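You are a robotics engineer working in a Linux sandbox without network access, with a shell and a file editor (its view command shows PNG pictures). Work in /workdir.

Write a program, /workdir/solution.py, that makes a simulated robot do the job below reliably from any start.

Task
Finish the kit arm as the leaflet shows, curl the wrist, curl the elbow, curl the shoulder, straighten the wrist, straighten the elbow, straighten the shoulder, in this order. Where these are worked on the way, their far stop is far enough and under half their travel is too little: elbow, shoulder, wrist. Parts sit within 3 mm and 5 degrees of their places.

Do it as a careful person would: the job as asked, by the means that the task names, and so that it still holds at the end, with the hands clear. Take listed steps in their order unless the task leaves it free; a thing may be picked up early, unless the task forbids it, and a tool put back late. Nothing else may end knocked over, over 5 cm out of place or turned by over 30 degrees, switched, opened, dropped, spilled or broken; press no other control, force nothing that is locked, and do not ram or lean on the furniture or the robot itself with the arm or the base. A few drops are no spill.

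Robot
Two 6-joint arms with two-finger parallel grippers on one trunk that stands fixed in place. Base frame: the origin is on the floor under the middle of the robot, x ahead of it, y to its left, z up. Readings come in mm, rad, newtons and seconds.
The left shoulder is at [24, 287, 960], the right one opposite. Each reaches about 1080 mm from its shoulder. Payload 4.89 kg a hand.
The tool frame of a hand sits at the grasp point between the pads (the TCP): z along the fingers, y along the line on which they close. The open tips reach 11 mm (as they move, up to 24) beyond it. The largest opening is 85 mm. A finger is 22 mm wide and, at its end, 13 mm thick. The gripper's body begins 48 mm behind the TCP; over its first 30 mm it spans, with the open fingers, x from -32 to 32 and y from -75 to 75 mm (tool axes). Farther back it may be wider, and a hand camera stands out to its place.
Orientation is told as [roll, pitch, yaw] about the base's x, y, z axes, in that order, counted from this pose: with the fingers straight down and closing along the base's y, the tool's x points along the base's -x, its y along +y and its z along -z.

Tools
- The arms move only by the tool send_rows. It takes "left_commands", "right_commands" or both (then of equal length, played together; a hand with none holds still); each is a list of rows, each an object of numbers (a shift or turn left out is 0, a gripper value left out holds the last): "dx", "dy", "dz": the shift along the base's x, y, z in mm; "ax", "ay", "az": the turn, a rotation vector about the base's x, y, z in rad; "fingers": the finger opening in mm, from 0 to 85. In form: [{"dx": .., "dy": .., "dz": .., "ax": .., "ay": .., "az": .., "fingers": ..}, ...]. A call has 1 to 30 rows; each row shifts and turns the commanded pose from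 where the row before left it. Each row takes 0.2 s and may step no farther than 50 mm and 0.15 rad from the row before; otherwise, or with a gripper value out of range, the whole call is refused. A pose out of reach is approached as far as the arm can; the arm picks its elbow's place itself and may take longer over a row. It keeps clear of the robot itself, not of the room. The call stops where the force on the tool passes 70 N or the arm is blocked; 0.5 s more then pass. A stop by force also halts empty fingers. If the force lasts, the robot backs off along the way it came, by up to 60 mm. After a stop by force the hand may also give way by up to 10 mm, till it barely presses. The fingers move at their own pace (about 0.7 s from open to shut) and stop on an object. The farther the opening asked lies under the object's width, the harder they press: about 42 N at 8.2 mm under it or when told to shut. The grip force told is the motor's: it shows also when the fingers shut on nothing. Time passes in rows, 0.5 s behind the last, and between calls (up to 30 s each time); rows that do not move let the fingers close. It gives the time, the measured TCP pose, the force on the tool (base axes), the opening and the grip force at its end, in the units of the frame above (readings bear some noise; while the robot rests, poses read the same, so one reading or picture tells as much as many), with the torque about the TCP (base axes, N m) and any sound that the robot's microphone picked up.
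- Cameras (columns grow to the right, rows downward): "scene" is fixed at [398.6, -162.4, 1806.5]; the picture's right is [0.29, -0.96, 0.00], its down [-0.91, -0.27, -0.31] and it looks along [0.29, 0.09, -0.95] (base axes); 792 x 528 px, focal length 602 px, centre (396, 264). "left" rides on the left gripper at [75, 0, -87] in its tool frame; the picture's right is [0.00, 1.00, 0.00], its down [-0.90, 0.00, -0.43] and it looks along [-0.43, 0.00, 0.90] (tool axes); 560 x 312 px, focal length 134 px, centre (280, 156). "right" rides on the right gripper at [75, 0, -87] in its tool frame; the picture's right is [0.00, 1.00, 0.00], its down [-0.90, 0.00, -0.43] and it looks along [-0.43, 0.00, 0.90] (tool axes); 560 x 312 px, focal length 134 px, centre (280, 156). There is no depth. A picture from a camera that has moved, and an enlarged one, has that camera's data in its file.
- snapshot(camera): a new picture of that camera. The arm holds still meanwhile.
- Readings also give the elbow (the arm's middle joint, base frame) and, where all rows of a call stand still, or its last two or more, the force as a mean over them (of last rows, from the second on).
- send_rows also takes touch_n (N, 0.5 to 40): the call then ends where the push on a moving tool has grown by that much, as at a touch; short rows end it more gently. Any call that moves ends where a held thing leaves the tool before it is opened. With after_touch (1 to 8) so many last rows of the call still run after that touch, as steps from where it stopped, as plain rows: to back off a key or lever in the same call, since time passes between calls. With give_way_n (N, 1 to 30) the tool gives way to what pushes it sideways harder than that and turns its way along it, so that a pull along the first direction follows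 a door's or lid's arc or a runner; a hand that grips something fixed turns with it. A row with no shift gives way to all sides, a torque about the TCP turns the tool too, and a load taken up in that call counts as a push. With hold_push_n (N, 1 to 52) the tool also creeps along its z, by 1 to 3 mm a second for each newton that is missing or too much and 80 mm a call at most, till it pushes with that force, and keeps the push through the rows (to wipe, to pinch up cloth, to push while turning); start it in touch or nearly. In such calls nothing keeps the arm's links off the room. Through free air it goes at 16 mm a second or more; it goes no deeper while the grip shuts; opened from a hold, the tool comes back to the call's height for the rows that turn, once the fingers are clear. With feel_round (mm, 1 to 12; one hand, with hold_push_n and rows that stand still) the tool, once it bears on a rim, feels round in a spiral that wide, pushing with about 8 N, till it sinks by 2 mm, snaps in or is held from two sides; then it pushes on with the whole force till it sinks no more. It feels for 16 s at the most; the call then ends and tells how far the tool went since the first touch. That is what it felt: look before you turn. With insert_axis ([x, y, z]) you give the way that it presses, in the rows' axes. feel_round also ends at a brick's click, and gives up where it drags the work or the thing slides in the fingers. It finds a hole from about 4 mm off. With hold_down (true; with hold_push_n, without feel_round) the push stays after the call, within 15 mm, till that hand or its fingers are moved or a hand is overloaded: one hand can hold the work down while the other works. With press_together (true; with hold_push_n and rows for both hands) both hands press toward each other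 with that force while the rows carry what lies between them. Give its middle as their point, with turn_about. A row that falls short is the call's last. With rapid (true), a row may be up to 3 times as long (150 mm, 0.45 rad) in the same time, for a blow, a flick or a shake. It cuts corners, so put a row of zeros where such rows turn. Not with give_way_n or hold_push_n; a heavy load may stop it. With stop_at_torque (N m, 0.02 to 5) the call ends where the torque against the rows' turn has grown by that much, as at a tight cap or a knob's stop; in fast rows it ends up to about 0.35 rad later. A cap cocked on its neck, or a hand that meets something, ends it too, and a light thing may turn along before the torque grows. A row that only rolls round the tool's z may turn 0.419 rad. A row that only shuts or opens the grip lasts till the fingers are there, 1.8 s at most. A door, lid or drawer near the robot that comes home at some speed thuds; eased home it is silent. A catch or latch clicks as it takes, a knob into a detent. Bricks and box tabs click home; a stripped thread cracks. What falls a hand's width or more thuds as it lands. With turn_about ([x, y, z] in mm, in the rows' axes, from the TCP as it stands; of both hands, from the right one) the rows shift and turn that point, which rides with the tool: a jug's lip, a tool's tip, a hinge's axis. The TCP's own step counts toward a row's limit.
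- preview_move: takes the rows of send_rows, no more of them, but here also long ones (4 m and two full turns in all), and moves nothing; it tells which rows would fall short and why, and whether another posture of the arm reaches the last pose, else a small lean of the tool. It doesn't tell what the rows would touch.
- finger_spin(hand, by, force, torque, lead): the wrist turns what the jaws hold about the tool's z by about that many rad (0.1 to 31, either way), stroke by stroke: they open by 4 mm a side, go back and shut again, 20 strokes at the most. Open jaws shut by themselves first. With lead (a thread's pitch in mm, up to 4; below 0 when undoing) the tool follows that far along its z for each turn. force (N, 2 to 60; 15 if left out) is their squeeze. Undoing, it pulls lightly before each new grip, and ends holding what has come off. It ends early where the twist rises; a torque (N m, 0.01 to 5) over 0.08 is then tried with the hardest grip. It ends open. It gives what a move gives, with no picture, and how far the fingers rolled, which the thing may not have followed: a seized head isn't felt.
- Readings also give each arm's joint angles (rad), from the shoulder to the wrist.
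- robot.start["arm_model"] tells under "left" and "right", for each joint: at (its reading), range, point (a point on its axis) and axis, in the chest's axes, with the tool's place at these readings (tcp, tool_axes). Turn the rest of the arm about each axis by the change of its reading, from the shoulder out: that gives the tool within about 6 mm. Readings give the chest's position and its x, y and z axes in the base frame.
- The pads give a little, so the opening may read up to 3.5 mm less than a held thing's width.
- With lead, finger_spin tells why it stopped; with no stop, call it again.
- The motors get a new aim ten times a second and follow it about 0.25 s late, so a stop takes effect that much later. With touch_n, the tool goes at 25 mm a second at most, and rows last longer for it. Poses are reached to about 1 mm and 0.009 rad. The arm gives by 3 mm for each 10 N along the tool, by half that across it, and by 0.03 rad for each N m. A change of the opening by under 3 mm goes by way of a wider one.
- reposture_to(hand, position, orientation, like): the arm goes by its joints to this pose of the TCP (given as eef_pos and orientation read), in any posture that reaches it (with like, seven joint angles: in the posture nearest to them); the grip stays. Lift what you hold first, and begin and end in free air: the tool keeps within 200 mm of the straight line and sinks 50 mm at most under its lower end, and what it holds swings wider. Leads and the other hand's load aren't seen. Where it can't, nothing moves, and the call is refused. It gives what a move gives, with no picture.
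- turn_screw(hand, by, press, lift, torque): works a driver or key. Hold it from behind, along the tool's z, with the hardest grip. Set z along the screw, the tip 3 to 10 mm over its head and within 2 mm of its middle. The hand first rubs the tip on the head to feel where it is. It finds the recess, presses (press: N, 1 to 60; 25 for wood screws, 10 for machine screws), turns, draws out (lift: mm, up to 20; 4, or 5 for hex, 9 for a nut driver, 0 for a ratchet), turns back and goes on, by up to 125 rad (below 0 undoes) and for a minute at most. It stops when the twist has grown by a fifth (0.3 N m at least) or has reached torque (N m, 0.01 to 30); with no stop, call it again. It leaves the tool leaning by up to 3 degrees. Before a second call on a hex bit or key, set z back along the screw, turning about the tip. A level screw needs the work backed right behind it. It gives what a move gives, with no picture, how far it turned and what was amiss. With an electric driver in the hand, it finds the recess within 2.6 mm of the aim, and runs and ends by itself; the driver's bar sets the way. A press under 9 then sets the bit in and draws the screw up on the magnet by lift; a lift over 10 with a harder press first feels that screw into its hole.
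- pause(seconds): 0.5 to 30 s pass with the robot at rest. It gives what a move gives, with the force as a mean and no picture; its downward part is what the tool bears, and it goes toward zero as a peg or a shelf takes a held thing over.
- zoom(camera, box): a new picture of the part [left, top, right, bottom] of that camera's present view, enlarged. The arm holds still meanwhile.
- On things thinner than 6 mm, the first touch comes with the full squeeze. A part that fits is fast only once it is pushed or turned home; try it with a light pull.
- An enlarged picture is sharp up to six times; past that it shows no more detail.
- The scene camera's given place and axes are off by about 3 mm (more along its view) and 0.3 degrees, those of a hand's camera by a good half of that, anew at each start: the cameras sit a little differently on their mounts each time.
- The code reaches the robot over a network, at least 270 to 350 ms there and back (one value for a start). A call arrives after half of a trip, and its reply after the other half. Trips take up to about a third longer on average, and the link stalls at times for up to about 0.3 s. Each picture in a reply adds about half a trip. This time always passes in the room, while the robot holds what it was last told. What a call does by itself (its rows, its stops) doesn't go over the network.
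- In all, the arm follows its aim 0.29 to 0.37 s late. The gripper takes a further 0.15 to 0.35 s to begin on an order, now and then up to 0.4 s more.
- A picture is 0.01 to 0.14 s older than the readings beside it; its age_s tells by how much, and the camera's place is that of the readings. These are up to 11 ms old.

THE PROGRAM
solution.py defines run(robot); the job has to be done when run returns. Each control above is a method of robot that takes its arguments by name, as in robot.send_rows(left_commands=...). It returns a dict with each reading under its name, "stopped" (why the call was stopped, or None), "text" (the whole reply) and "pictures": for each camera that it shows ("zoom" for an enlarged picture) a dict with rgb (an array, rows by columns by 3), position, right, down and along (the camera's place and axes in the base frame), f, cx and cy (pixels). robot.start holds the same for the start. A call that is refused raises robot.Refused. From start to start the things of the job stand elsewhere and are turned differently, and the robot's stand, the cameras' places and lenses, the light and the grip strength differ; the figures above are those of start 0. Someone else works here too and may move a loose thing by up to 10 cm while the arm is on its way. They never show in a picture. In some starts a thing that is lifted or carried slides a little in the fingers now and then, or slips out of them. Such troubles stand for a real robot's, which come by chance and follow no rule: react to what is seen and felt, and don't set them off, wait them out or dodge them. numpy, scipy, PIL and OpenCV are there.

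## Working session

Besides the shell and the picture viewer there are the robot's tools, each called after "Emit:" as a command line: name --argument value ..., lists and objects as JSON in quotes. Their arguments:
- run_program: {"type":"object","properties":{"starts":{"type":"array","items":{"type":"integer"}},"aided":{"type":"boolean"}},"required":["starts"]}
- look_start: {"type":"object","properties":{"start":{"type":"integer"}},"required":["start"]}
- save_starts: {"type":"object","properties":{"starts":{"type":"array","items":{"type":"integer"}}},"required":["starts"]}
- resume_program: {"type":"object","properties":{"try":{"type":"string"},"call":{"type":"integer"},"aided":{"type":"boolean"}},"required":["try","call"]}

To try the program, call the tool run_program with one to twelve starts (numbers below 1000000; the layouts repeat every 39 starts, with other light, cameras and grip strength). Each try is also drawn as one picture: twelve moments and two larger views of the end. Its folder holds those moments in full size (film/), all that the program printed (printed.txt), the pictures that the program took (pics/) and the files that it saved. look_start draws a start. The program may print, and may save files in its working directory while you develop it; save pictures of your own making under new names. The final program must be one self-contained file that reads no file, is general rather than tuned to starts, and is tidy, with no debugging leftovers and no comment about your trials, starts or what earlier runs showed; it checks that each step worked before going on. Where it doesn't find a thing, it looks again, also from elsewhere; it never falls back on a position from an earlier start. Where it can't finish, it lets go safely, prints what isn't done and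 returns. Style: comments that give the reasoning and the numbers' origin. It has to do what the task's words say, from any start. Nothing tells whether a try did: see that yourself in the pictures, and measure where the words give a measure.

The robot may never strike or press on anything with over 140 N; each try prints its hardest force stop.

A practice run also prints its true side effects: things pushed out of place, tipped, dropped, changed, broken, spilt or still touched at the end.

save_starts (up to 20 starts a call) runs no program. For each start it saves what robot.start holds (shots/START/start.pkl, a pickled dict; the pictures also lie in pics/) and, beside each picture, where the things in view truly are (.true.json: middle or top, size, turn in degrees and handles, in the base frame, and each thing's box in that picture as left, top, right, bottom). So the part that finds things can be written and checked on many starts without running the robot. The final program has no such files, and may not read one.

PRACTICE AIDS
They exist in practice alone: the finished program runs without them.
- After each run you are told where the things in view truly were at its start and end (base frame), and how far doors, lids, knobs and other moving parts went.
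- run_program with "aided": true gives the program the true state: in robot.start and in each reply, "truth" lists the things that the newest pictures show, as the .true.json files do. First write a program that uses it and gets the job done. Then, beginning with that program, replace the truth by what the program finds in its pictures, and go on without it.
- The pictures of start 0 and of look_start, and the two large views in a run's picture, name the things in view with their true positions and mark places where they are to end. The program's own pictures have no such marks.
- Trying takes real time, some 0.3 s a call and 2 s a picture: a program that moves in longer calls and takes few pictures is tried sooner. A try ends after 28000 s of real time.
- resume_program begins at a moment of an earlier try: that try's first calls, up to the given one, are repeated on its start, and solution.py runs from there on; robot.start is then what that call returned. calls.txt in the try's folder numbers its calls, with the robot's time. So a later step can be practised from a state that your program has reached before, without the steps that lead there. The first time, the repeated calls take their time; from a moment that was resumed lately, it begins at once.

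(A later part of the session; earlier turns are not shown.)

```bash
cd /workdir; ls; wc -l src/*; cat dev/build.sh; ls runs 2>/dev/null | tail -20
```

```text
__pycache__
dev
log.txt
pics
runs
shots
solution.py
src
src_bak1
src_bak2
start0
    78 src/a_frames.py
   177 src/b_shapes.py
   126 src/c2_scan.py
   181 src/c_vision.py
   101 src/d_arm.py
    89 src/e_hand.py
   253 src/f_plan.py
   707 src/g_job.py
    48 src/t1.py
    11 src/t2.py
    68 src/t3.py
    85 src/t4.py
    27 src/t5.py
    14 src/t6.py
    50 src/t_base.py
   138 src/t_dev.py
     1 src/t_drop.py
  2154 total
#!/bin/bash
cd /workdir/src; cat a_frames.py b_shapes.py c_vision.py c2_scan.py d_arm.py e_hand.py f_plan.py g_job.py "$@" > ../solution.py
019_start44
019_start45
019_start47
019_start48
019_start50
019_start52
019_start53
019_start55
020_start40
020_start44
020_start52
020_start53
020_start80
020_start81
020_start85
020_start86
020_start88
020_start90
020_start95
020_start97
```

```bash
cd /workdir; sed -n 1,380p src/g_job.py
```

```text
# ---------------------------------------------------------------- the job

REACHABLE = (350, 1000), (-400, 400)        # where the kit is looked for, in the base frame
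MAT = (-205, 100), (-275, 250)              # where its parts are laid out, in the kit frame
TABLE = (-215, 140), (-290, 400)            # and where one may roll
LEVEL = 3, 3, .3, 0, 0, 6                   # spreads for fitting a part that lies flat
ASKEW = 3, 3, 3, 8, 8, 6                    # and for one that may lean on something


class Link(Thing):
    """A link of the kit arm. widths: front to back and side to side, where it is gripped."""

    def __init__(self, name, shape, parent, height, travel, grip_height, widths):
        super().__init__(shape, shift(z=height), parent)
        self.name, self.travel, self.grip_height, self.widths = name, travel * DEG, grip_height, widths

    @property
    def angle(self):
        return math.atan2(self.pose[2, 1], self.pose[1, 1])

    @angle.setter
    def angle(self, angle):
        self.pose = shift(*self.pose[:3, 3]) @ turn(x=angle)


class Part(Thing):
    """A loose part and its seat on a host.

    rank: how many catches hold once it and the parts before it are home; 0 if it just lies in its seat.
    entry: mm above the seat at which it is clear of the host. push: the most it is pressed with (N).
    spare: how far (mm) the fingers have to be free to go on past the seat. Below 0 they may stop short,
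    for the sake of a deeper grip; the part then sinks the rest and is pressed home from above.
    top: the height at which the finger tips then bear on it, and their gap.
    """

    def __init__(self, name, shape, colour, host, seat, rank, grip_height, entry, push, spare, top, two_way=True):
        super().__init__(shape, np.eye(4))
        self.name, self.colour, self.host, self.rank, self.grip_height = name, colour, host, rank, grip_height
        self.entry, self.push, self.spare, self.top = entry, push, spare, top
        self.alike = [np.eye(4), turn(z=math.pi)] if two_way else [np.eye(4)]     # turns that change nothing
        self.seats = [seat @ same for same in self.alike]
        self.known = False

    def rests(self, step):
        """Ways it may lie, step degrees apart: from upright over its side or its end to upside down."""
        angles = np.arange(step, 180, step) * DEG
        turns = [np.eye(4), turn(x=math.pi)] + [turn(x=angle) for angle in angles] + [turn(y=angle) for angle in angles]
        return [lying(self.shape, pose) for pose in turns]

    def over(self, place):
        """The pose straight above that place from which, or to which, it travels."""
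        height = carry(inv(self.host.root().pose) @ place, self.shape.box)[:, 2].min()
        return moved(place, [0, 0, max(CRUISE - height, self.entry + TRAVEL_ROOM)])

    def in_seat(self, distance=2.4, angle=4):
        """The task allows 3 mm and 5 degrees; the rest is left for the error of measuring."""
        return self.known and any(near(self.world(), self.host.world() @ seat, distance, angle * DEG) for seat in self.seats)


def lying(shape, pose):
    """The turned shape with its middle over the origin and its lowest corner at z = 0."""
    corners = carry(pose, shape.box)
    return moved(pose, -np.r_[corners[:, :2].mean(0), corners[:, 2].min()])


def around(point, reach):
    return (point[0] - reach, point[0] + reach), (point[1] - reach, point[1] + reach)


class Job:
    def __init__(self, controls):
        self.robot = robot = Robot(controls)
        self.scene, self.backdrop = Camera(robot, "scene"), None       # and its first picture of the table
        self.hands = [Hand(robot, "left"), Hand(robot, "right")]
        self.hand = self.hands[0]                   # the one at work; the other is parked
        self.kit = kit = Thing(PLATE, np.eye(4))
        # Heights of the pivots and travels from stop to stop, as measured on the kit.
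        shoulder = Link("shoulder", UPPER_ARM, kit, 85, 30, 40, (26.3, 45))
        elbow = Link("elbow", FOREARM, shoulder, 85, 80, 33, (19, 33))
        wrist = Link("wrist", CUP, elbow, 70, 50, 17, (29.8, 22.3))
        self.links = [shoulder, elbow, wrist]
        across = turn(z=-90 * DEG)                  # this puts the board's yellow strip at the yellow mark
        # The catches of the boards take 10 to 14 N, those on the arm up to 9.
        battery = Part("battery", BATTERY, (40, 150, 80), kit, shift(40, 105, 6.5) @ across, rank=0,
                       grip_height=16, entry=13, push=9, spare=-3, top=(19, 0))
        board = Part("servo board", BOARD, (40, 40, 40), kit, shift(-35, 105, 12.1) @ across, rank=1,
                     grip_height=9.3, entry=10, push=24, spare=1, top=(18.7, 0), two_way=False)
        receiver = Part("receiver", RECEIVER, (180, 50, 45), board, shift(6, 0, 12.6), rank=2,
                        grip_height=9.3, entry=10, push=24, spare=-2.5, top=(15.1, 0))
        servo = Part("claw servo", SERVO, (110, 60, 170), wrist, shift(z=17.5) @ across, rank=3,
                     grip_height=21, entry=14, push=14, spare=2, top=(26, 10))
        claw = Part("claw", CLAW, (200, 200, 200), servo, shift(z=17.5), rank=4,
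                    grip_height=17, entry=18, push=14, spare=2, top=(52, 12))
        self.parts = [battery, board, receiver, servo, claw]           # in the leaflet's order
        self.room = [Thing(FURNITURE, np.eye(4), kit), Thing(NEIGHBOURS, np.eye(4), kit)]
        self.moves = ([(f"curl the {link.name}", link, link.travel) for link in (wrist, elbow, shoulder)]
                      + [(f"straighten the {link.name}", link, 0.) for link in (wrist, elbow, shoulder)])
        self.moves_made = 0

    def is_fast(self, part):
        return 0 < part.rank <= self.robot.catches

    def is_home(self, part):
        return part.in_seat() and (self.is_fast(part) or not part.rank)

    def on_arm(self, thing):
        return thing.rides_on(self.links[0])

    def seen(self, *but):
        """The things whose places are known, without what the hand holds."""
        things = [self.kit, *self.links, *(part for part in self.parts if part.known)]
        return [thing for thing in things if thing not in but and thing is not self.hand.load]

    def obstacles(self, *but):
        for part in self.parts:
            part.doubt = 0. if part.in_seat() else 3.
        # A part that is missing may yet sit on top of the kit's arm, in the way of the hands.
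        ghosts = [Thing(part.shape, part.seats[0], part.host) for part in self.parts
                  if not part.known and self.on_arm(part.host)]
        return self.seen(*but) + ghosts + self.room

    def choices(self):
        """Both hands with a cost, so that they do not take turns for nothing."""
        return [(.8 * (hand is not self.hand and self.hand.kit_pose is not None), hand) for hand in self.hands]

    # ------------------------------------------------------------ getting about

    def park_both(self):
        """The hands start high above everything, so they go straight apart."""
        for hand in self.hands:
            hand.follow(sweep(hand, hand.aim, hand.park, 45))

    def way(self, stops, gaps):
        """The poses, row by row, of a clear way through the stops; or None."""
        hand, poses = self.hand, []
        load = carry(hand.load.pose, hand.load.shape.box) if hand.load else None
        if stops[1:-1] and clearance(hand, stops[1:-1], hand.gap, self.obstacles(), load).min() < TRAVEL_ROOM:
            return None
        for start, goal in zip(stops, stops[1:]):
            corners = route(hand, start, goal, gaps, self.obstacles(), load)
            if not corners:
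                return None
            for a, b in zip(corners, corners[1:]):
                if not near(a, b, .01, 1e-4):
                    poses += sweep(hand, a, b, 32 if hand.load else 42) + [b]      # a still row keeps the corner
        return poses or stops[-1:]

    def travel(self, goal, fingers=None):
        hand = self.hand
        gaps = {hand.gap, fingers or hand.gap}
        ways = [self.way([hand.aim, goal], gaps)]
        low, high = sorted((hand.aim, goal), key=lambda pose: pose[2, 3])
        if hand.load and high[2, 3] - low[2, 3] > 100:       # a load is better turned where it can't fall far
            ways.append(self.way([hand.aim, moved(high, low[:3, 3] - high[:3, 3]), goal], gaps))
        if not any(ways):
            ways = [self.way([hand.aim, hand.park, goal], gaps)]
        if not any(ways):
            raise Trouble(f"there is no clear way for the {hand.name} hand")
        hand.follow(min(filter(None, ways), key=lambda way: sum(pose[2, 3] - DESK_HEIGHT for pose in way)), fingers=fingers)

    def use(self, hand):
        if hand is not self.hand:
            self.travel(self.hand.park, 85)
            self.hand = hand
        if hand.kit_pose is None:
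            self.survey()
        self.kit.pose = hand.kit_pose                # a single picture may shift it by 3 mm along its line of sight

    def stand_before(self, point, distance, heading=0., lean=0., same_hand=False, away=0.):
        """Brings a camera to where it sees the point (kit frame), and returns that camera."""
        heading += math.atan2(self.kit.pose[1, 0], self.kit.pose[0, 0])
        options = []
        for extra, hand in [(0, self.hand)] if same_hand else self.choices():
            if found := vantage(hand, carry(self.kit.pose, point), distance, heading, lean, self.obstacles(), away):
                options.append((found[0] + 2.5 * extra, hand, found[1]))
        if not options:
            raise Trouble("no camera can be brought there")
        _, hand, pose = min(options, key=lambda option: option[0])
        if not same_hand:
            self.use(hand)
        self.travel(pose, 85)
        return hand.camera

    # ------------------------------------------------------------ finding things

    def find_kit(self):
        """Looks for the kit with the scene camera, and failing that with those of the hands."""
        frame, kit = shift(z=DESK_HEIGHT), self.kit
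        corners = [(x, y, DESK_HEIGHT) for x, y in itertools.product(*REACHABLE)]
        views = [hand.camera.look(corners) for hand in self.hands]
        self.park_both()
        for view in [self.scene.look(corners, 60)] + views:
            results = []
            for _, kit.pose in scan([view], frame, REACHABLE, PLATE, [np.eye(4)], (200, 160, 100), cell=3.)[:4]:
                results.append((fit(self.seen(), [view], {kit: (10, 10, 10, 0, 0, 4)}, reach=9), kit.pose))
            share, kit.pose = max(results, key=lambda result: result[0])
            if share > .5:
                return
        raise Trouble("the kit is not to be seen")

    def survey(self):
        """Measures the kit and the mount of the working hand's camera together, from three sides.

        The fingers are in the pictures too, and have the last word on where the camera sits.
        """
        hand, kit, views = self.hand, self.kit, []
        fingers = Thing(finger_ends(85), np.eye(4), hand, screened=False)
        for distance, heading in (300, 0), (190, 70 * DEG), (190, -70 * DEG):
            camera = self.stand_before([-10, 85, 10], distance, heading, same_hand=True)
            views.append(camera.look(carry(kit.pose, block(0, 75, 160, 170, 6, 18))))
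            if len(views) == 1:                      # the scene camera leaves the kit up to 10 mm off
                offsets = itertools.product(range(-12, 13, 3), repeat=2)
                choose(kit, [kit.pose @ shift(x, y) for x, y in offsets], views, [kit], self.seen())
            views.append(camera.look(fingers.corners(), 4))
            free = {kit: (5, 5, 5, 0, 0, 1), camera: (2, 2, 4, .2, .2, .1), fingers: (.7, .7, .2, 0, 0, 0)}
            share = fit([kit, fingers], views, free, self.seen(), reach=3.5)
            camera.pose, fingers.pose = inv(fingers.pose) @ camera.pose, np.eye(4)
        if share < .45:
            raise Trouble("the kit does not look as it should")
        hand.kit_pose = kit.pose

    def cover(self, camera, area):
        """Enlarged pictures of the area (kit frame) and of what sticks out of it, some 200 mm square each."""
        cuts = [np.linspace(low - 35, high + 35, math.ceil((high - low + 70) / 210) + 1) for low, high in area]
        return [camera.look(carry(self.kit.pose, [(x, y, 10) for x in xs for y in ys]), 5)
                for xs in zip(cuts[0], cuts[0][1:]) for ys in zip(cuts[1], cuts[1][1:])]

    def search(self, part, views, area, rests, spreads=LEVEL, floor=0., keep=8):
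        """The likely places of the part as (merit, pose in the kit frame), best first.

        The merit adds the scan's score to the fit's support: over 1 for the part, mostly under 0.85 for others.
        """
        frame, others, found = self.kit.pose @ shift(z=floor), self.seen(part), []
        for score, pose in scan(views, frame, area, part.shape, rests, part.colour, others)[:keep]:
            view = min(views, key=lambda view: view.off_centre(carry(pose, part.shape.middle)))
            share, match = fit_loose(part.shape, pose, [view], spreads, others)
            found.append((score + share, inv(self.kit.pose) @ match.world()))
        return sorted(found, key=lambda match: -match[0])

    def table_picture(self):
        return self.scene.look(carry(self.kit.pose, [(x, y, 0) for x, y in itertools.product(*TABLE)]), 40)

    def take_stock(self):
        """Finds all parts, so that none is knocked over while another is fetched."""
        self.backdrop, views = self.table_picture(), self.cover(self.scene, MAT)
        for part in self.parts:
            merit, pose = self.search(part, views, MAT, [np.eye(4)])[0]
            if merit > 1.:
                part.pose, part.parent, part.known = pose, self.kit, True
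        for part in self.parts:
            if not part.known:
                with contextlib.suppress(Trouble):   # it is looked for again when its turn comes
                    self.locate(part)

    def changed_areas(self):
        """The places on the table that the scene camera shows otherwise than at first, with pictures of them."""
        self.travel(self.hand.park, 85)
        spots = carry(inv(self.kit.pose), changes(self.backdrop, self.table_picture(), self.kit.pose[2, 3] + 10))
        areas = [around(spot, 25) for spot in spots if all(low < at < high for at, (low, high) in zip(spot, TABLE))]
        return [(self.cover(self.scene, area), area) for area in areas[:14]]

    def outlooks(self, part):
        """Lists of pictures and the areas that they show, from ever other sides."""
        yield self.changed_areas()
        if part.parent:
            last = carry(inv(self.kit.pose), part.world()[:3, 3])
            area = np.clip(around(last, 130), np.array(TABLE)[:, :1], np.array(TABLE)[:, 1:])
            yield [(self.cover(self.stand_before([*area.mean(1), 0], 400), area), area)]
        for y, heading in (0, 0), (120, -50 * DEG), (-120, 50 * DEG):
            yield [(self.cover(self.stand_before([-50, y, 0], 480, heading), TABLE), TABLE)]

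    def locate(self, part):
        """Finds a part that may lie anywhere and anyhow."""
        part.known, rejected = False, []
        seat = carry(inv(self.kit.pose) @ part.host.world() @ part.seats[0], part.shape.middle)
        if part.parent and norm(carry(inv(self.kit.pose) @ part.world(), part.shape.middle) - seat) < 40:
            if self.check_seat(part, self.stand_before(seat, 230)) or self.inspect(part, seat, seat[2] - part.shape.middle[2]):
                return
        for outlook in self.outlooks(part):
            matches = [match for views, area in outlook
                       for match in self.search(part, views, area, part.rests(90), (3, 3, 5, 3, 3, 6), keep=5)]
            tried = len(rejected)
            for merit, pose in sorted(matches, key=lambda match: -match[0]):
                place = carry(pose, part.shape.middle)
                if merit > .6 and len(rejected) < tried + 3 and all(norm(place - other) > 20 for other in rejected):
                    if self.inspect(part, place):
                        return
                    rejected.append(place)
        raise Trouble(f"the {part.name} is not to be seen")

    def inspect(self, part, place, floor=0.):
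        """Looks for the part closely at that place (kit frame), from two sides, and tells whether it is there."""
        def guesses(rests, spreads, most):
            found = [(*match, first, second) for first, second in (views, views[::-1]) for rest in rests
                     for match in self.search(part, [first], around(place, 30), [rest], spreads, floor, keep=2)]
            return [guess[1:] for guess in sorted(found, key=lambda guess: -guess[0])[:most]]

        views = [self.stand_before(place, 230, heading * DEG, same_hand=away > 0, away=away)
                 .look([carry(self.kit.pose, place)], 55) for heading, away in ((-35, 0), (45, 70))]
        level, askew = guesses(part.rests(90), LEVEL, 6), guesses(part.rests(30), ASKEW, 14)
        seat = inv(self.kit.pose) @ part.host.world() @ part.seats[0]
        if norm(carry(seat, part.shape.middle) - place) < 30:        # its walls hide the part's outline from the search
            level.append((seat, *views))
        results = [self.weigh(part, *guess, LEVEL) for guess in level] + [self.weigh(part, *guess, ASKEW) for guess in askew]
        _, part.known, pose = max(results, key=lambda result: result[0])
        if part.known:
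            part.pose, part.parent = pose, None
            part.attach(part.host if part.in_seat(7, 12) else self.kit)
        return part.known

    def weigh(self, part, guess, first, second, spreads):
        """Fits a guess from one picture to two. Returns its weight, whether that is proof enough, and the pose."""
        views, others, match = [first, second.loosened()], self.seen(part), Thing(part.shape, self.kit.pose @ guess)
        # It may lie on the plate or on something else; the second picture tells how far along the first one's sight.
        sight = first.eye()[:3, 3] - carry(match.pose, part.shape.middle)
        heights = (0, 6.5) if spreads is LEVEL else range(-3, 25, 3)
        choose(match, [moved(match.pose, up * sight / sight[2]) for up in heights], views, [match], others)
        _, match = fit_loose(part.shape, match.pose, views, spreads, others, [views[1].camera])
        found = find_edges([match], views, others, .4)
        length = sum(edges.lengths.sum() for edges in found) + 10
        share = borne(found, .3, faint_too=True) / length          # the black board hardly shows on a grey mat
        # More edges borne out are more proof; chance bears out some 0.4 of them. Most parts lie level,
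        # and what hovers over all else, or sinks into it, can't be.
        gap = min(thing.shape.distance(carry(inv(thing.world()), match.corners()), np.zeros(64)).min()
                  for thing in others + self.room[:1])
        weight = length * (share - .4 + .08 * (spreads is LEVEL) - .04 * max(gap - 2, -gap - 4, 0))
        # The neighbours have parts of the same shapes in other colours, and the sheet has red arrows.
        # White and black depend too much on the shade to be asked for.
        colour = max(coloured(match, part.colour, view, others) for view in views) > .38 or not np.ptp(part.colour)
        return weight, colour and weight > 2.5 * norm(part.shape.size), match.world()

    def confirm(self, part):
        """Measures the part from just above its grip, and tells whether it is still there."""
        view = self.hand.camera.look(part.corners(), 14)
        before = inv(self.kit.pose) @ part.world()
        corners = carry(before, part.shape.box)
        area, floor = around(corners.mean(0), 10), corners[:, 2].min()
        merit, pose = self.search(part, [view], area, [lying(part.shape, before)], floor=floor)[0]
        part.known = merit > .9
        if part.known:
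            part.pose, part.parent = nearest([pose @ same for same in part.alike], before), self.kit
        return part.known

    def freedom(self, host):
        """How far the kit and the joints under the host may be off when they are seen again."""
        free = {link: (0, 0, 0, 1.5, 0, 0) for link in self.links if host.rides_on(link)}
        return {self.kit: (.6, .6, 0, 0, 0, .15), **free}

    def check_seat(self, part, camera):
        """Measures the part at its seat, and tells whether it is there."""
        seat = nearest(part.seats, inv(part.host.world()) @ part.world())
        part.pose, part.parent = seat, part.host
        # A catch leaves it little play, but may take hold a mm early.
        play = (.3, .3, 1, .5, .5, .3) if self.is_fast(part) else (1, 1, 1, 2, 2, 2)
        views = [camera.look(part.corners(), 18)]
        share = fit([part, *self.seen(part)], views, {part: play, **self.freedom(part)})
        part.known = share > .4 and evidence(part, views, self.seen(part)) > .15
        if self.is_fast(part):
            part.pose = seat
        return part.known

    def measure_arm(self):
        """Measures the three joints from the front, where their angles show best."""
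        riders = [thing for thing in self.seen() if self.on_arm(thing)]
        points = np.vstack([thing.corners() for thing in riders])
        middle = carry(inv(self.kit.pose), (points.min(0) + points.max(0)) / 2)
        camera = self.stand_before(middle, 300, lean=45 * DEG)
        views = [camera.look(np.vstack([thing.corners() for thing in things]), 20)
                 for things in (riders[:2], riders[1:])]
        for link in self.links:                      # from the foot up, since each carries the next
            poses = [shift(*link.pose[:3, 3]) @ turn(x=angle) for angle in np.arange(0, link.travel + .02, 2 * DEG)]
            own = [link] if link is not self.links[-1] else riders[2:]
            choose(link, poses, views, own, [self.kit])
            fit(own, views, {link: (0, 0, 0, 2, 0, 0)}, [self.kit])
        if fit(riders + [self.kit], views, self.freedom(self.links[-1])) < .35:
            raise Trouble("the kit's arm does not look as it should")

    # ------------------------------------------------------------ handling the parts
```

```bash
cd /workdir; sed -n 380,710p src/g_job.py
```

```text
    # ------------------------------------------------------------ handling the parts

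    def free_places(self, part, attitudes, drop=0.):
        """Goals (cost, pose) on the mat, or drop mm over it, with the part turned in one of these ways."""
        here = carry(inv(self.kit.pose), part.world()[:3, 3])
        spots = [(-135, y, drop) for y in range(-210, 181, 65)] + [(x, -180, drop) for x in (-55, 20)]
        spots = [spot for spot in spots if all(
            thing.shape.distance(carry(inv(thing.world()) @ self.kit.pose, [spot]), np.zeros(1))[0] > 48
            for thing in self.seen(part))]
        # Near the robot both arms can come from straight above.
        spots.sort(key=lambda spot: norm(here - spot) + 2 * max(norm(carry(self.kit.pose, spot)[:2]) - 650, 0))
        # Lying as it will sit, it can be gripped as its seat asks.
        return [(k / 4 + abs(angle + 90) / 90,
                 self.kit.pose @ shift(*spot) @ turn(z=angle * DEG) @ lying(part.shape, attitude))
                for k, spot in enumerate(spots[:3]) for angle in range(-270, 90, 45) for attitude in attitudes]

    def way_stations(self, part):
        """Lists of goals on the mat from which the part is better gripped than where it lies, the best first.

        The table lets the hand swing through some 110 degrees. So a part that is upside down is only leant
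        so far over that it tips upright by itself. If it is let go just over the mat, the hand gets further.
        """
        here = part.world()
        yield self.free_places(part, [np.eye(4)])
        if here[2, 2] < .9:
            yield self.free_places(part, [np.eye(4)], 5)
        for lean, drop in ((55, 5), (65, 5), (65, 18), (78, 5)) if here[2, 2] < -.4 else ():
            yield self.free_places(part, [turn(*axis * lean * DEG) for axis in np.r_[np.eye(2), -np.eye(2)]], drop)
        yield self.free_places(part, [here], 1)

    def plan(self, part):
        """A grip and where it takes the part: to its seat (told too) or else to a better place on the mat.

        A part that has toppled is first set upright, since a slanting grip on its corner bears little pressing.
        """
        hands, things = self.choices(), self.obstacles(part)
        seats = [(0, part.host.world() @ seat @ shift(z=-part.spare)) for seat in part.seats]
        for slack in (12, 7) if part.world()[2, 2] > .9 else ():
            if plan := plan_transfer(hands, part, firm_grips(part), seats, things, slack, 62 * DEG):
                return (*plan, next(seat for seat, (_, goal) in zip(part.seats, seats) if goal is plan[1]))
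        for goals, slack in itertools.product(self.way_stations(part), (12, 7)):
            if plan := plan_transfer(hands, part, any_grips(part.shape), goals, things, slack, 76 * DEG):
                return (*plan, None)
        part.known = False                           # perhaps it was measured wrongly
        raise Trouble(f"there is no way to grip the {part.name}")

    def approach(self, part):
        """Brings the open hand before a grip on the part, and returns the plan for it."""
        for _ in range(5):
            grip, goal, seat = self.plan(part)
            planned = part.world()
            self.use(grip.hand)
            if near(planned, part.world(), 2, 4 * DEG):      # a hand's first survey may move the kit
                self.travel(planned @ grip.pose @ BACK, grip.opening)
                if not self.confirm(part):
                    raise Trouble(f"the {part.name} is no longer where it was")
                if near(planned, part.world(), 2.5, 5 * DEG):
                    return grip, goal, seat
        raise Trouble(f"the {part.name} looks different each time")

    def pick_up(self, part, grip):
        hand, tool = self.hand, part.world() @ grip.pose
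        part.known = False                           # till it is safely in the hand
        hand.follow(line(hand.aim, tool @ shift(z=-40), 10) + line(tool @ shift(z=-40), tool @ shift(z=-3), 5), touch_n=6)
        hand.settle(tool)
        hand.set_fingers(0)
        if abs(hand.gap - grip.width) > 3:           # the pads give a little
            hand.set_fingers(grip.opening)
            raise Trouble(f"the fingers did not close on the {part.name}")
        # The pads square and centre the part; along them it stays where the hand met it.
        part.pose, part.parent = moved(inv(grip.pose), (inv(hand.pose) @ tool)[:3, 3] * [1, 0, 1]), hand
        part.known, hand.load, hand.opening = True, part, grip.opening
        seated = part.in_seat()
        stopped = hand.send(line(hand.aim, part.over(part.world()) @ inv(part.pose), 5), touch_n=8)
        held_down = bool(stopped) and seated and hand.holds()          # it withstands a light pull
        if part.rank:
            self.robot.catches = part.rank if held_down else min(self.robot.catches, part.rank - 1)
        if stopped:
            self.let_go()
            part.attach(part.host if held_down else self.kit)
            part.known = held_down
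            raise Trouble(f"the {part.name} did not come up")

    def measure_load(self, part):
        """Measures the held part, which may have slid down, and its host in one picture."""
        hand = self.hand
        if hand.gap < 4:
            raise Trouble(f"the {part.name} is no longer in the fingers")
        views = [hand.camera.look(np.vstack([part.corners(), (part.host.world() @ part.seats[0])[:3, 3]]), 20)]
        pads = Thing(None, shift(z=tip_reach(hand.gap) - 5), hand)
        part.attach(pads)
        slides = np.arange(-2, 14, 2)
        choose(pads, [moved(pads.pose, -down * hand.pose[2, :3]) for down in slides], views, [part], self.seen(),
               .005 * abs(slides))
        share = fit([part, *self.seen()], views, {pads: (.7, .3, 2, .5, .7, .5), **self.freedom(part.host)})
        part.attach(hand)
        if share < .35:
            raise Trouble(f"the {part.name} does not hang in the fingers as it should")

    def press(self, part, up, depth):
        """Lowers the hand in steps of 3 mm (6 N when it bears) till the part is fast or its force is reached."""
        hand = self.hand
        tare, lowest = hand.force, hand.pose[:3, 3] @ up - depth
        for _ in range(16):
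            hand.send(line(hand.aim, moved(hand.aim, -min(3, hand.pose[:3, 3] @ up - lowest) * up), 1.5))
            push = (hand.force - tare) @ up
            if self.is_fast(part) or push > part.push or hand.pose[:3, 3] @ up < lowest + .5:
                break
        if push > 6:
            hand.send([moved(hand.aim, (push - 3) / 2 * up)])          # the arm gives 1 mm for 2 N

    def lower_in(self, part, seat):
        """Lowers the held part into its seat, and tells whether it is so far in that it can be let go."""
        def height():
            return (inv(seat) @ part.world())[2, 3]

        hand, up, lowest = self.hand, seat[:3, 2], -8 if part.rank else -part.spare
        self.press(part, up, height() - lowest)
        if not self.is_fast(part) and height() > 4.5 and not self.on_arm(part.host):
            # It stands on a rim. The kit's joints would give way to this search; the plate does not.
            hand.send([hand.aim] * 3, hold_push_n=10, feel_round=2, insert_axis=[*map(float, -up)])
            hand.aim = hand.pose
        return self.is_fast(part) or height() < 4.5

    def insert(self, part, seat):
        """A part that is in is never pulled back: if it jams, it takes its host along."""
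        def above(height):
            return part.host.world() @ seat @ shift(z=height) @ inv(part.pose)

        hand = self.hand
        self.travel(part.over(part.host.world() @ seat @ shift(z=-part.spare)) @ inv(part.pose))
        # The arm may stray by 2 mm on the way down, so the same aim is worth a second try. What the
        # camera tells least well lies along the tool's x, so further tries go aside that way.
        for aside in 0, 0, 1.5, -1.5:
            if not near(hand.aim, above(part.entry + TRAVEL_ROOM), 3, DEG):
                hand.go(above(part.entry + TRAVEL_ROOM), stride=6)
            self.measure_load(part)
            goal = moved(above(part.entry), aside * hand.pose[:3, 0] * [1, 1, 0])
            hand.go(goal, stride=5)
            hand.settle(goal)
            if self.lower_in(part, part.host.world() @ seat):
                self.let_go()
                if not self.check_seat(part, hand.camera):
                    raise Trouble(f"the {part.name} does not sit in its place")
                return
        hand.go(above(part.entry + TRAVEL_ROOM), stride=6)
        raise Trouble(f"the {part.name} does not go in")

    def push_home(self, part):
        """Presses on a part that sits loose in its seat. Free of the grip, it finds its own way in."""
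        part = [other for other in self.parts if other.known and other.rides_on(part)][-1]      # or on what it carries
        grip = plan_push(self.choices(), part, self.obstacles(part))
        if not grip:
            return
        self.use(hand := grip.hand)
        self.travel(part.world() @ grip.pose @ BACK, grip.opening)
        before, start, up = (part.pose, part.parent, True), hand.aim, part.host.world()[:3, 2]
        if not self.check_seat(part, hand.camera):   # it lies beside its seat, and has to be picked up
            part.pose, part.parent, part.known = before
            return
        above = moved(part.world() @ grip.pose, 6 * up)
        hand.go(above, stride=7, fingers=grip.width)
        hand.settle(above)
        self.press(part, up, 14)
        hand.follow(line(hand.aim, above, 6) + line(above, start, 15))
        hand.set_fingers(grip.opening)
        if not self.check_seat(part, hand.camera):
            raise Trouble(f"the {part.name} does not sit in its place")

    def set_down(self, part, goal):
        """The table is felt for from 16 mm up, since the part may have slid down in the fingers."""
        hand, tool = self.hand, goal @ inv(part.pose)
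        self.travel(part.over(goal) @ inv(part.pose))
        hand.go(moved(tool, [0, 0, 16]), stride=10)
        hand.send(line(hand.aim, moved(tool, [0, 0, -4]), 1.5), touch_n=2.5)
        self.let_go()
        part.pose = inv(self.kit.pose) @ goal
        part.pose[2, 3] = 0
        part.known = goal[2, 2] > .99                # otherwise it may have tipped over

    def let_go(self):
        hand = self.hand
        hand.load.attach(self.kit)
        hand.load = None
        hand.set_fingers(hand.opening)
        hand.go(hand.aim @ BACK, stride=15)

    def free_hand(self):
        """After trouble: sets down what the hand still holds, and gets it clear."""
        hand, part = self.hand, self.hand.load
        if part and hand.holds():
            for _, goal in sorted(self.free_places(part, [np.eye(4)]), key=lambda place: place[0]):
                tool = goal @ inv(part.pose)
                if clearance(hand, [tool, tool @ BACK], hand.opening, self.obstacles()).min() > -1:
                    try:
                        return self.set_down(part, goal)
                    except Trouble as trouble:
                        print(trouble)
                        break
        if hand.load:
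            if hand.holds():                         # it is put on whatever lies under it
                hand.send(line(hand.aim, moved(hand.aim, [0, 0, self.kit.pose[2, 3] - hand.aim[2, 3]]), 4), touch_n=3)
                hand.set_fingers(hand.opening)
            part.attach(self.kit)
            part.known, hand.load = False, None
        if clearance(hand, hand.aim, hand.gap, self.obstacles())[0] < 2 * TRAVEL_ROOM:
            hand.send(line(hand.aim, hand.aim @ BACK, 15), touch_n=15)

    # ------------------------------------------------------------ the steps

    def advance(self, part):
        """Takes a part one step nearer to its place."""
        if not part.known:
            return self.locate(part)
        if part.in_seat(7, 12):
            self.push_home(part)
        if not self.is_home(part):
            grip, goal, seat = self.approach(part)
            self.pick_up(part, grip)
            self.set_down(part, goal) if seat is None else self.insert(part, seat)

    def check_parts(self):
        """Looks at all seats once more, and tells whether all parts are home."""
        battery, board, receiver, servo, claw = self.parts
        camera = self.stand_before([0, 105, 15], 230)
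        for part in battery, board, receiver:
            self.check_seat(part, camera)
        self.straighten()
        if not self.check_seat(claw, self.hand.camera):      # the claw hides most of the servo
            self.check_seat(servo, self.hand.camera)
        for part in self.parts:
            if not part.known:                       # one picture may mislead
                self.locate(part)
        return all(map(self.is_home, self.parts))

    def assemble(self):
        """Fits the parts in the leaflet's order, and goes back to any that has come loose."""
        troubles, upset = Counter(), False
        for _ in range(80):
            part = next(itertools.filterfalse(self.is_home, self.parts), None)
            try:
                if not part:
                    if self.check_parts():
                        return
                elif upset and self.on_arm(part.host):       # the kit's arm may have been pushed
                    upset = False
                    self.straighten()
                else:
                    upset = False
                    self.advance(part)
            except Trouble as trouble:
                print(trouble)
                self.free_hand()
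                upset = True
                troubles[str(trouble)] += 1
                if troubles[str(trouble)] > 4:
                    break
        raise Trouble("the kit could not be finished")

    def swing(self, link, goal):
        """Grips the link and leads it round its pivot, as far toward the goal as one grip allows."""
        plan = plan_bend(self.choices(), link, goal, self.obstacles())
        if not plan:
            raise Trouble(f"there is no way to grip the {link.name}")
        (hand, grip, width, opening), angle = plan
        self.use(hand)
        pivot = link.world()
        self.travel(pivot @ grip @ BACK, opening)
        hand.go(pivot @ grip, stride=6, touch_n=5)
        hand.settle(pivot @ grip)
        hand.set_fingers(width - 5)                  # about 25 N
        try:
            if abs(hand.gap - width) > 4:
                raise Trouble(f"the fingers did not close on the {link.name}")
            held, by = inv(pivot) @ hand.aim, angle - link.angle
            by += math.copysign(OVERSHOOT, by) * (angle == goal)
            steps = np.linspace(0, by, math.ceil(abs(by) / (3.5 * DEG)) + 1)[1:]
            hand.send([pivot @ turn(x=step) @ held for step in steps], touch_n=18)
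            link.angle = angle
        finally:
            hand.set_fingers(opening)
        hand.go(link.world() @ grip @ BACK, stride=12)

    def bend(self, link, goal):
        for _ in range(6):
            try:
                self.swing(link, goal)
            except Trouble as trouble:
                print(trouble)
                self.free_hand()
            self.measure_arm()
            if abs(link.angle - goal) < 2.5 * DEG:
                return
        if abs(link.angle - goal) > .15 * link.travel:
            raise Trouble(f"the {link.name} stands at {link.angle / DEG:.0f} degrees")

    def straighten(self):
        """Measures the kit's arm, and puts back any joint that has been pushed out of line."""
        self.measure_arm()
        for link in reversed(self.links):
            if link.angle > 3.5 * DEG:
                self.bend(link, 0.)

    def work(self):
        self.find_kit()
        self.take_stock()
        for _ in range(2):                           # once more if a part has come off on the way
            self.moves_made = 0
            self.assemble()
            for _, link, goal in self.moves:
                self.bend(link, goal)
                self.moves_made += 1
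            if self.check_parts():
                return

    def left_to_do(self):
        return ([f"fit the {part.name}" for part in self.parts if not self.is_home(part)]
                + [name for name, _, _ in self.moves[self.moves_made:]])


def run(robot):
    job = Job(robot)
    for step in job.work, job.free_hand, lambda: job.travel(job.hand.park, 85):
        try:
            step()
        except Trouble as trouble:
            print(f"stopped: {trouble}")
    print("not done: " + ", ".join(job.left_to_do()) if job.left_to_do() else "done")
```

```bash
cd /workdir; cat src/f_plan.py
```

```text
# ---------------------------------------------------------------- planning

Grip = namedtuple("Grip", "hand pose width opening")     # pose: of the tool, in the gripped thing's frame
TRAVEL_ROOM = 12.      # mm kept on the way; the arm strays by up to 5 and cuts corners
FINGER_ROOM = .6       # mm kept by the fingers at a grip, where the hand is placed to 0.4
CRUISE = 62.           # mm over the table: above the tallest loose part, wherever it may have been pushed
OVERSHOOT = 4 * DEG    # pads and arm give by some 3 degrees, so the hand aims this far past a joint's stop
STAND_OFF = 55.        # mm from which a grip is approached and to which the hand withdraws
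BACK = shift(z=-STAND_OFF)


def clearance(hand, poses, gap, things, load=None):
    """The least distance (mm) of hand, load and arm from the things and from the robot, at each pose.

    The other arm is taken to be parked. A pose out of reach gives -99.
    """
    poses = np.reshape(poses, (-1, 4, 4))
    joints, arm = posture(hand.side, poses)
    least = np.full(len(poses), -99.)
    able = joint_room(joints) > 0
    if not able.any():
        return least
    poses, arm = poses[able], arm[able]
    balls = hand_balls(gap)
    if load is not None:
        balls = np.vstack([balls, np.c_[load, np.zeros(len(load))]])
    body = balls[:, 3] > 0
    tool = balls[:, :3] @ poses[:, :3, :3].transpose(0, 2, 1) + poses[:, None, :3, 3]
    # Beyond the fingers' ends the model is rougher and errors are larger: 3 mm more, 8 for the arm.
    centres = np.concatenate([tool, arm[:, 4:]], 1)
    radii = np.broadcast_to(np.r_[balls[:, 3] + 3 * body, ARM_RADII[4:] + 8], centres.shape[:2])
    gaps = [thing.shape.distance(carry(inv(thing.world()), centres), radii).min(1) - thing.doubt for thing in things]
    gaps.append(TRUNK.distance(centres, radii).min(1))

    def apart(a, a_radii, b, b_radii):
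        return (norm(a[:, :, None] - b[:, None], axis=3) - a_radii[:, None] - b_radii).min((1, 2))

    other = np.concatenate([posture(-hand.side, hand.other_park)[1], [carry(hand.other_park, [[0, 0, -60]])]], 1)
    outer = np.r_[body, np.ones(len(ARM_RADII) - 4, bool)]
    gaps.append(apart(centres[:, outer], radii[0, outer], other, np.r_[ARM_RADII, 110]))
    gaps.append(apart(tool[:, body], balls[body, 3], arm[:, :13], ARM_RADII[:13] - 15))
    least[able] = np.min(gaps, 0)
    return least


def sweep(hand, a, b, stride):
    """A straight way from a to b. The tool rolls the long way round if joint 6 would pass its end."""
    poses = line(a, b, stride)
    end = np.unwrap(posture(hand.side, [a, *poses])[0][:, 5])[-1]
    if abs(end) < math.pi:
        return poses
    roll = step_between(a, b)[1] @ b[:3, 2] - hand.side * math.copysign(2 * math.pi, end)
    unrolled = b @ turn(z=-roll)
    poses = line(a, unrolled, stride, fewest=math.ceil((norm(step_between(a, unrolled)[1]) + abs(roll)) / .13))
    return [pose @ turn(z=roll * (k + 1) / len(poses)) for k, pose in enumerate(poses)]


def route(hand, start, goal, gaps, things, load=None):
    """The corners of a short clear way, or None.

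    Ways grow from both ends through poses strewn over the straight line, the least detour first.
    A short way is also a low one, so what slips out of the fingers does not fall far.
    """
    def room(poses):
        return np.min([clearance(hand, poses, gap, things, load) for gap in gaps], 0)

    def apart(poses, other):
        return norm(np.array(poses)[..., :3, 3] - other[:3, 3], axis=-1)

    def fits(poses):
        # An end may be closer to something than a way should be; the way then draws off from it.
        need = np.minimum(*(least + apart(poses, end) / 10 for end, least in zip((start, goal), tightest)))
        return room(poses) > need.clip(None, TRAVEL_ROOM)

    def clear(a, b):
        poses = sweep(hand, a, b, 12)
        return fits(poses[len(poses) // 2 % 5::5]).all() and fits(poses).all()

    tightest = room([start, goal]).clip(-8) - 1
    if clear(start, goal):
        return [start, goal]
    dice, straight = np.random.default_rng(0), [start, *sweep(hand, start, goal, 12)]
    spots = []
    for size in np.geomspace(20, 260, 250):
        pose = straight[round((len(straight) - 1) * min(max(dice.uniform(-.4, 1.4), 0), 1))]
        x, y, z = dice.normal(0, .8 * size, 3)
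        spots.append(moved(pose @ turn(*dice.normal(0, size / 1500, 3)), [x, y, abs(z)]))
    trees = [[start]], [[goal]]
    for spot in sorted(itertools.compress(spots, fits(spots)), key=lambda spot: apart([start, goal], spot).sum()):
        halves = []
        for tree in trees:
            closest = np.argsort(apart([way[-1] for way in tree], spot))[:2]
            halves.append(next((tree[k] + [spot] for k in sorted({0, *closest}) if clear(tree[k][-1], spot)), None))
            if halves[-1]:
                tree.append(halves[-1])
        if all(halves):
            way = halves[0] + halves[1][-2::-1]
            for k in range(len(way) - 2, 0, -1):     # corners that are not needed go
                if clear(way[k - 1], way[k + 1]):
                    del way[k]
            return way
    return None


def grips_at(points, closing, width, depths):
    """Grips (width, costs, poses of the tool) that close along an axis (0, 1, 2) of a part, at any tilt about it.

    Each takes one of the points (cost, place) between the pads, one of the depths inside their rim.
    A tilted pad gets a better hold on a flat part with its corner, so it may also be set aside.
    """
    across = (turn(z=math.pi / 2), np.eye(4), turn(x=math.pi / 2))[closing]
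    holds = [(5 / depth + .4 * (aside != 0), across @ turn(y=tilt * DEG) @ FINGERS_DOWN
              @ shift(aside, 0, depth - tip_reach(width)) @ turn(z=flip))
             for tilt, depth, flip in itertools.product(range(-180, 180, 10), depths, (0, math.pi))
             for aside in ((0, 11 - depth, depth - 11) if depth < 11 and tilt % 90 else (0,))]
    grips = [(cost + more, moved(pose, point)) for cost, point in points for more, pose in holds]
    return width, *map(np.array, zip(*grips))


@functools.cache
def firm_grips(part):
    """The grips with which a part can be pressed home: across it, or else lengthwise."""
    return [grips_at([(cost, (0, 0, part.grip_height))], closing, part.shape.size[closing], (12, 9, 7, 5, 4))
            for closing, cost in ((1, 0), (0, .6))]


@functools.cache
def any_grips(shape):
    """The grips with which a part can be moved: on any two opposite faces, also toward their rims."""
    corners, grips = np.vstack(shape.solids), []
    for closing, width in enumerate(shape.size):
        faces = [corners[abs(corners[:, closing] - end[closing]) < 1] for end in (shape.low, shape.high)]
        if all(map(len, faces)):                     # pins are no face
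            low, high = np.max([face.min(0) for face in faces], 0), np.min([face.max(0) for face in faces], 0)
            reach = np.minimum((high - low) / 2, 4 + (high - low) / 4)      # but not too far from the weight
            offsets = itertools.product(*((0, size, -size) if size > 3 else (0,) for size in reach))
            points = [(norm(offset) / 12 + width / 60, (low + high) / 2 + offset) for offset in offsets]
            grips.append(grips_at(points, closing, width, (9, 4)))
    return grips


def plan_transfer(hands, part, grips, goals, things, slack, steepest):
    """The best of the grips that takes the part to one of the goals (cost, pose), with that goal; or None.

    hands holds (cost, hand). The fingers open by slack mm more than the part's width.
    """
    here, options = part.world(), []
    close_by = [thing for thing in things if thing.shape is not NEIGHBOURS]

    def strain(hand, tools, gaps):
        """A cost for each pose's tilt and for joints near their ends; inf where the hand can't be."""
        tilts = np.arccos(-tools[:, 2, 2].clip(-1, 1))
        room = np.min([joint_room(posture(hand.side, moved(tools, [0, 0, up]))[0]) for up in (0, 30)], 0)
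        # The pads have to close about level, or one of them would meet the table first.
        able = (tilts < steepest) & (abs(tools[:, 2, 1]) < .45) & (room > 0)
        for gap in gaps:
            able[able] = clearance(hand, tools[able], gap, close_by) > FINGER_ROOM
        return np.where(able, tilts + 4 * (.3 - room).clip(0), np.inf)

    for (hand_cost, hand), (width, costs, poses) in itertools.product(hands, grips):
        gaps = width, min(width + slack, 85)
        costs = costs + hand_cost + strain(hand, here @ poses, gaps)
        costs, poses = costs[costs < np.inf], poses[costs < np.inf]
        for goal_cost, goal in goals:
            options += [(cost, Grip(hand, pose, *gaps), goal) for cost, pose
                        in zip(costs + goal_cost + strain(hand, goal @ poses, gaps), poses) if cost < np.inf]

    def can_leave(grip, place):
        pose = place @ grip.pose
        return all(clearance(grip.hand, line(pose, end, 8), gap, close_by).min() > FINGER_ROOM
                   for gap, end in ((grip.opening, pose @ BACK), (grip.width, part.over(place) @ grip.pose)))

    options = (option[1:] for option in sorted(options, key=lambda option: option[0])[:1500])
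    options = ((grip, goal) for grip, goal in options if can_leave(grip, here) and can_leave(grip, goal))
    for grip, goal in itertools.islice(options, 12):
        ends = part.over(here) @ grip.pose, part.over(goal) @ grip.pose
        if route(grip.hand, *ends, [grip.width], things, carry(inv(grip.pose), part.shape.box)):
            return grip, goal
    return None


def plan_push(hands, part, things):
    """The best way to set the finger tips on top of a part, one toward each of its ends; or None."""
    (height, gap), options = part.top, []
    for (cost, hand), side, tilt in itertools.product(hands, (-1, 1), range(-40, 41, 10)):
        # Tilted tips bear with their round corners: 5 mm in radius, and 6 mm off the tool's axis.
        pose = (shift(z=height + 5) @ turn(z=side * math.pi / 2) @ turn(y=tilt * DEG) @ FINGERS_DOWN
                @ shift(6 * np.sign(tilt), 0, 5 - tip_reach(gap)))
        tool = part.world() @ pose
        if clearance(hand, [tool, *line(tool, tool @ BACK, 8)], 30, things).min() > 2:
            room = joint_room(posture(hand.side, tool)[0])[0]
            options.append((cost + abs(tilt) / 25 + 5 * max(.3 - room, 0), Grip(hand, pose, gap, 30)))
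    return min(options, key=lambda option: option[0])[1] if options else None


def plan_bend(hands, link, goal, things):
    """The best grip for turning a link toward the goal angle, with the angle that it gets to; or None.

    Pads on the link's front and back steer its angle best. Pads on its sides let it swivel by a few
    degrees, but that grip can come from above where the other would bring the wrist down to the table.
    """
    start = link.angle
    angles = np.linspace(start, goal, math.ceil(abs(goal - start) / (7 * DEG)) + 1)
    others = [thing for thing in things if thing is not link]
    options = []
    for (hand_cost, hand), axis, hold in itertools.product(hands, (0, 1), (10, 2)):
        width = link.widths[axis]
        poses = np.array([shift(z=link.grip_height) @ turn(z=axis * math.pi / 2) @ turn(y=tilt * DEG) @ FINGERS_DOWN
                          @ shift(z=hold - tip_reach(width)) @ turn(z=flip)
                          for tilt in range(-170, 181, 10) for flip in (0, math.pi)])
        least, last = np.full(len(poses), .3), None
        for angle in angles:
            link.angle = angle
            tool = link.world() @ poses
            joints, gaps = posture(hand.side, tool)[0], clearance(hand, tool, width, others)
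            going = gaps > 1.5
            if last is not None:
                going &= abs(joints - last).max(1) < .6      # no joint has to jump or swing wide
            poses, tool, last = poses[going], tool[going], joints[going]
            least = np.min([least[going], joint_room(last), gaps[going] / 12], 0)    # 0.3 rad are worth 3.6 mm
            free = np.ones(len(poses), bool)                 # whether the open hand can come and go here
            for back, room in (0, 2), (STAND_OFF, 8), (15, 2), (35, 2):
                free[free] = clearance(hand, tool[free] @ shift(z=-back), width + 16, things) > room
            if angle == goal:
                link.angle = goal + math.copysign(OVERSHOOT, goal - start)
                free[free] = clearance(hand, link.world() @ poses[free], width, others) > -2
            if angle == start:
                poses, last, least = poses[free], last[free], least[free]
            else:
                left = abs(goal - angle) / abs(goal - start)
                options += [(hand_cost + axis + 1 / hold + 2 * (left > 0) + 4 * left - 4 * least[n],
                             Grip(hand, poses[n], width, width + 16), angle) for n in np.flatnonzero(free)]
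    link.angle = start
    return min(options, key=lambda option: option[0])[1:] if options else None


def vantage(hand, point, distance, heading, lean, things, away):
    """A clear pose from which the hand's camera sees the point about so, as (cost, pose); or None.

    heading is the way the camera faces; with no lean the fingers point straight down. The point
    lies 17 degrees off the tool's axis, where the open fingers hide nothing of what is around it.
    The camera has to get at least away mm from where it is.
    """
    sight = hand.camera.pose[:3, 3] + distance * np.array([-math.sin(17 * DEG), 0, math.cos(17 * DEG)])
    changes = np.array(list(itertools.product(np.arange(-9, 9) * 20 * DEG, np.arange(-2, 4) * 12 * DEG, (0, 70, 140))))
    poses = np.array([shift(*point) @ turn(z=heading + more) @ turn(y=-lean - tilt) @ FINGERS_DOWN @ shift(*-sight)
                      @ shift(z=-back) for more, tilt, back in changes])
    usable = clearance(hand, poses, 85, things) > TRAVEL_ROOM + 3
    usable &= joint_room(posture(hand.side, poses)[0]) > .05
    usable &= norm((poses @ hand.camera.pose - hand.camera.world())[:, :3, 3], axis=1) >= away
    return min(zip(abs(changes[usable]) @ [1, 2, 1 / 90], poses[usable]), key=lambda option: option[0], default=None)
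```

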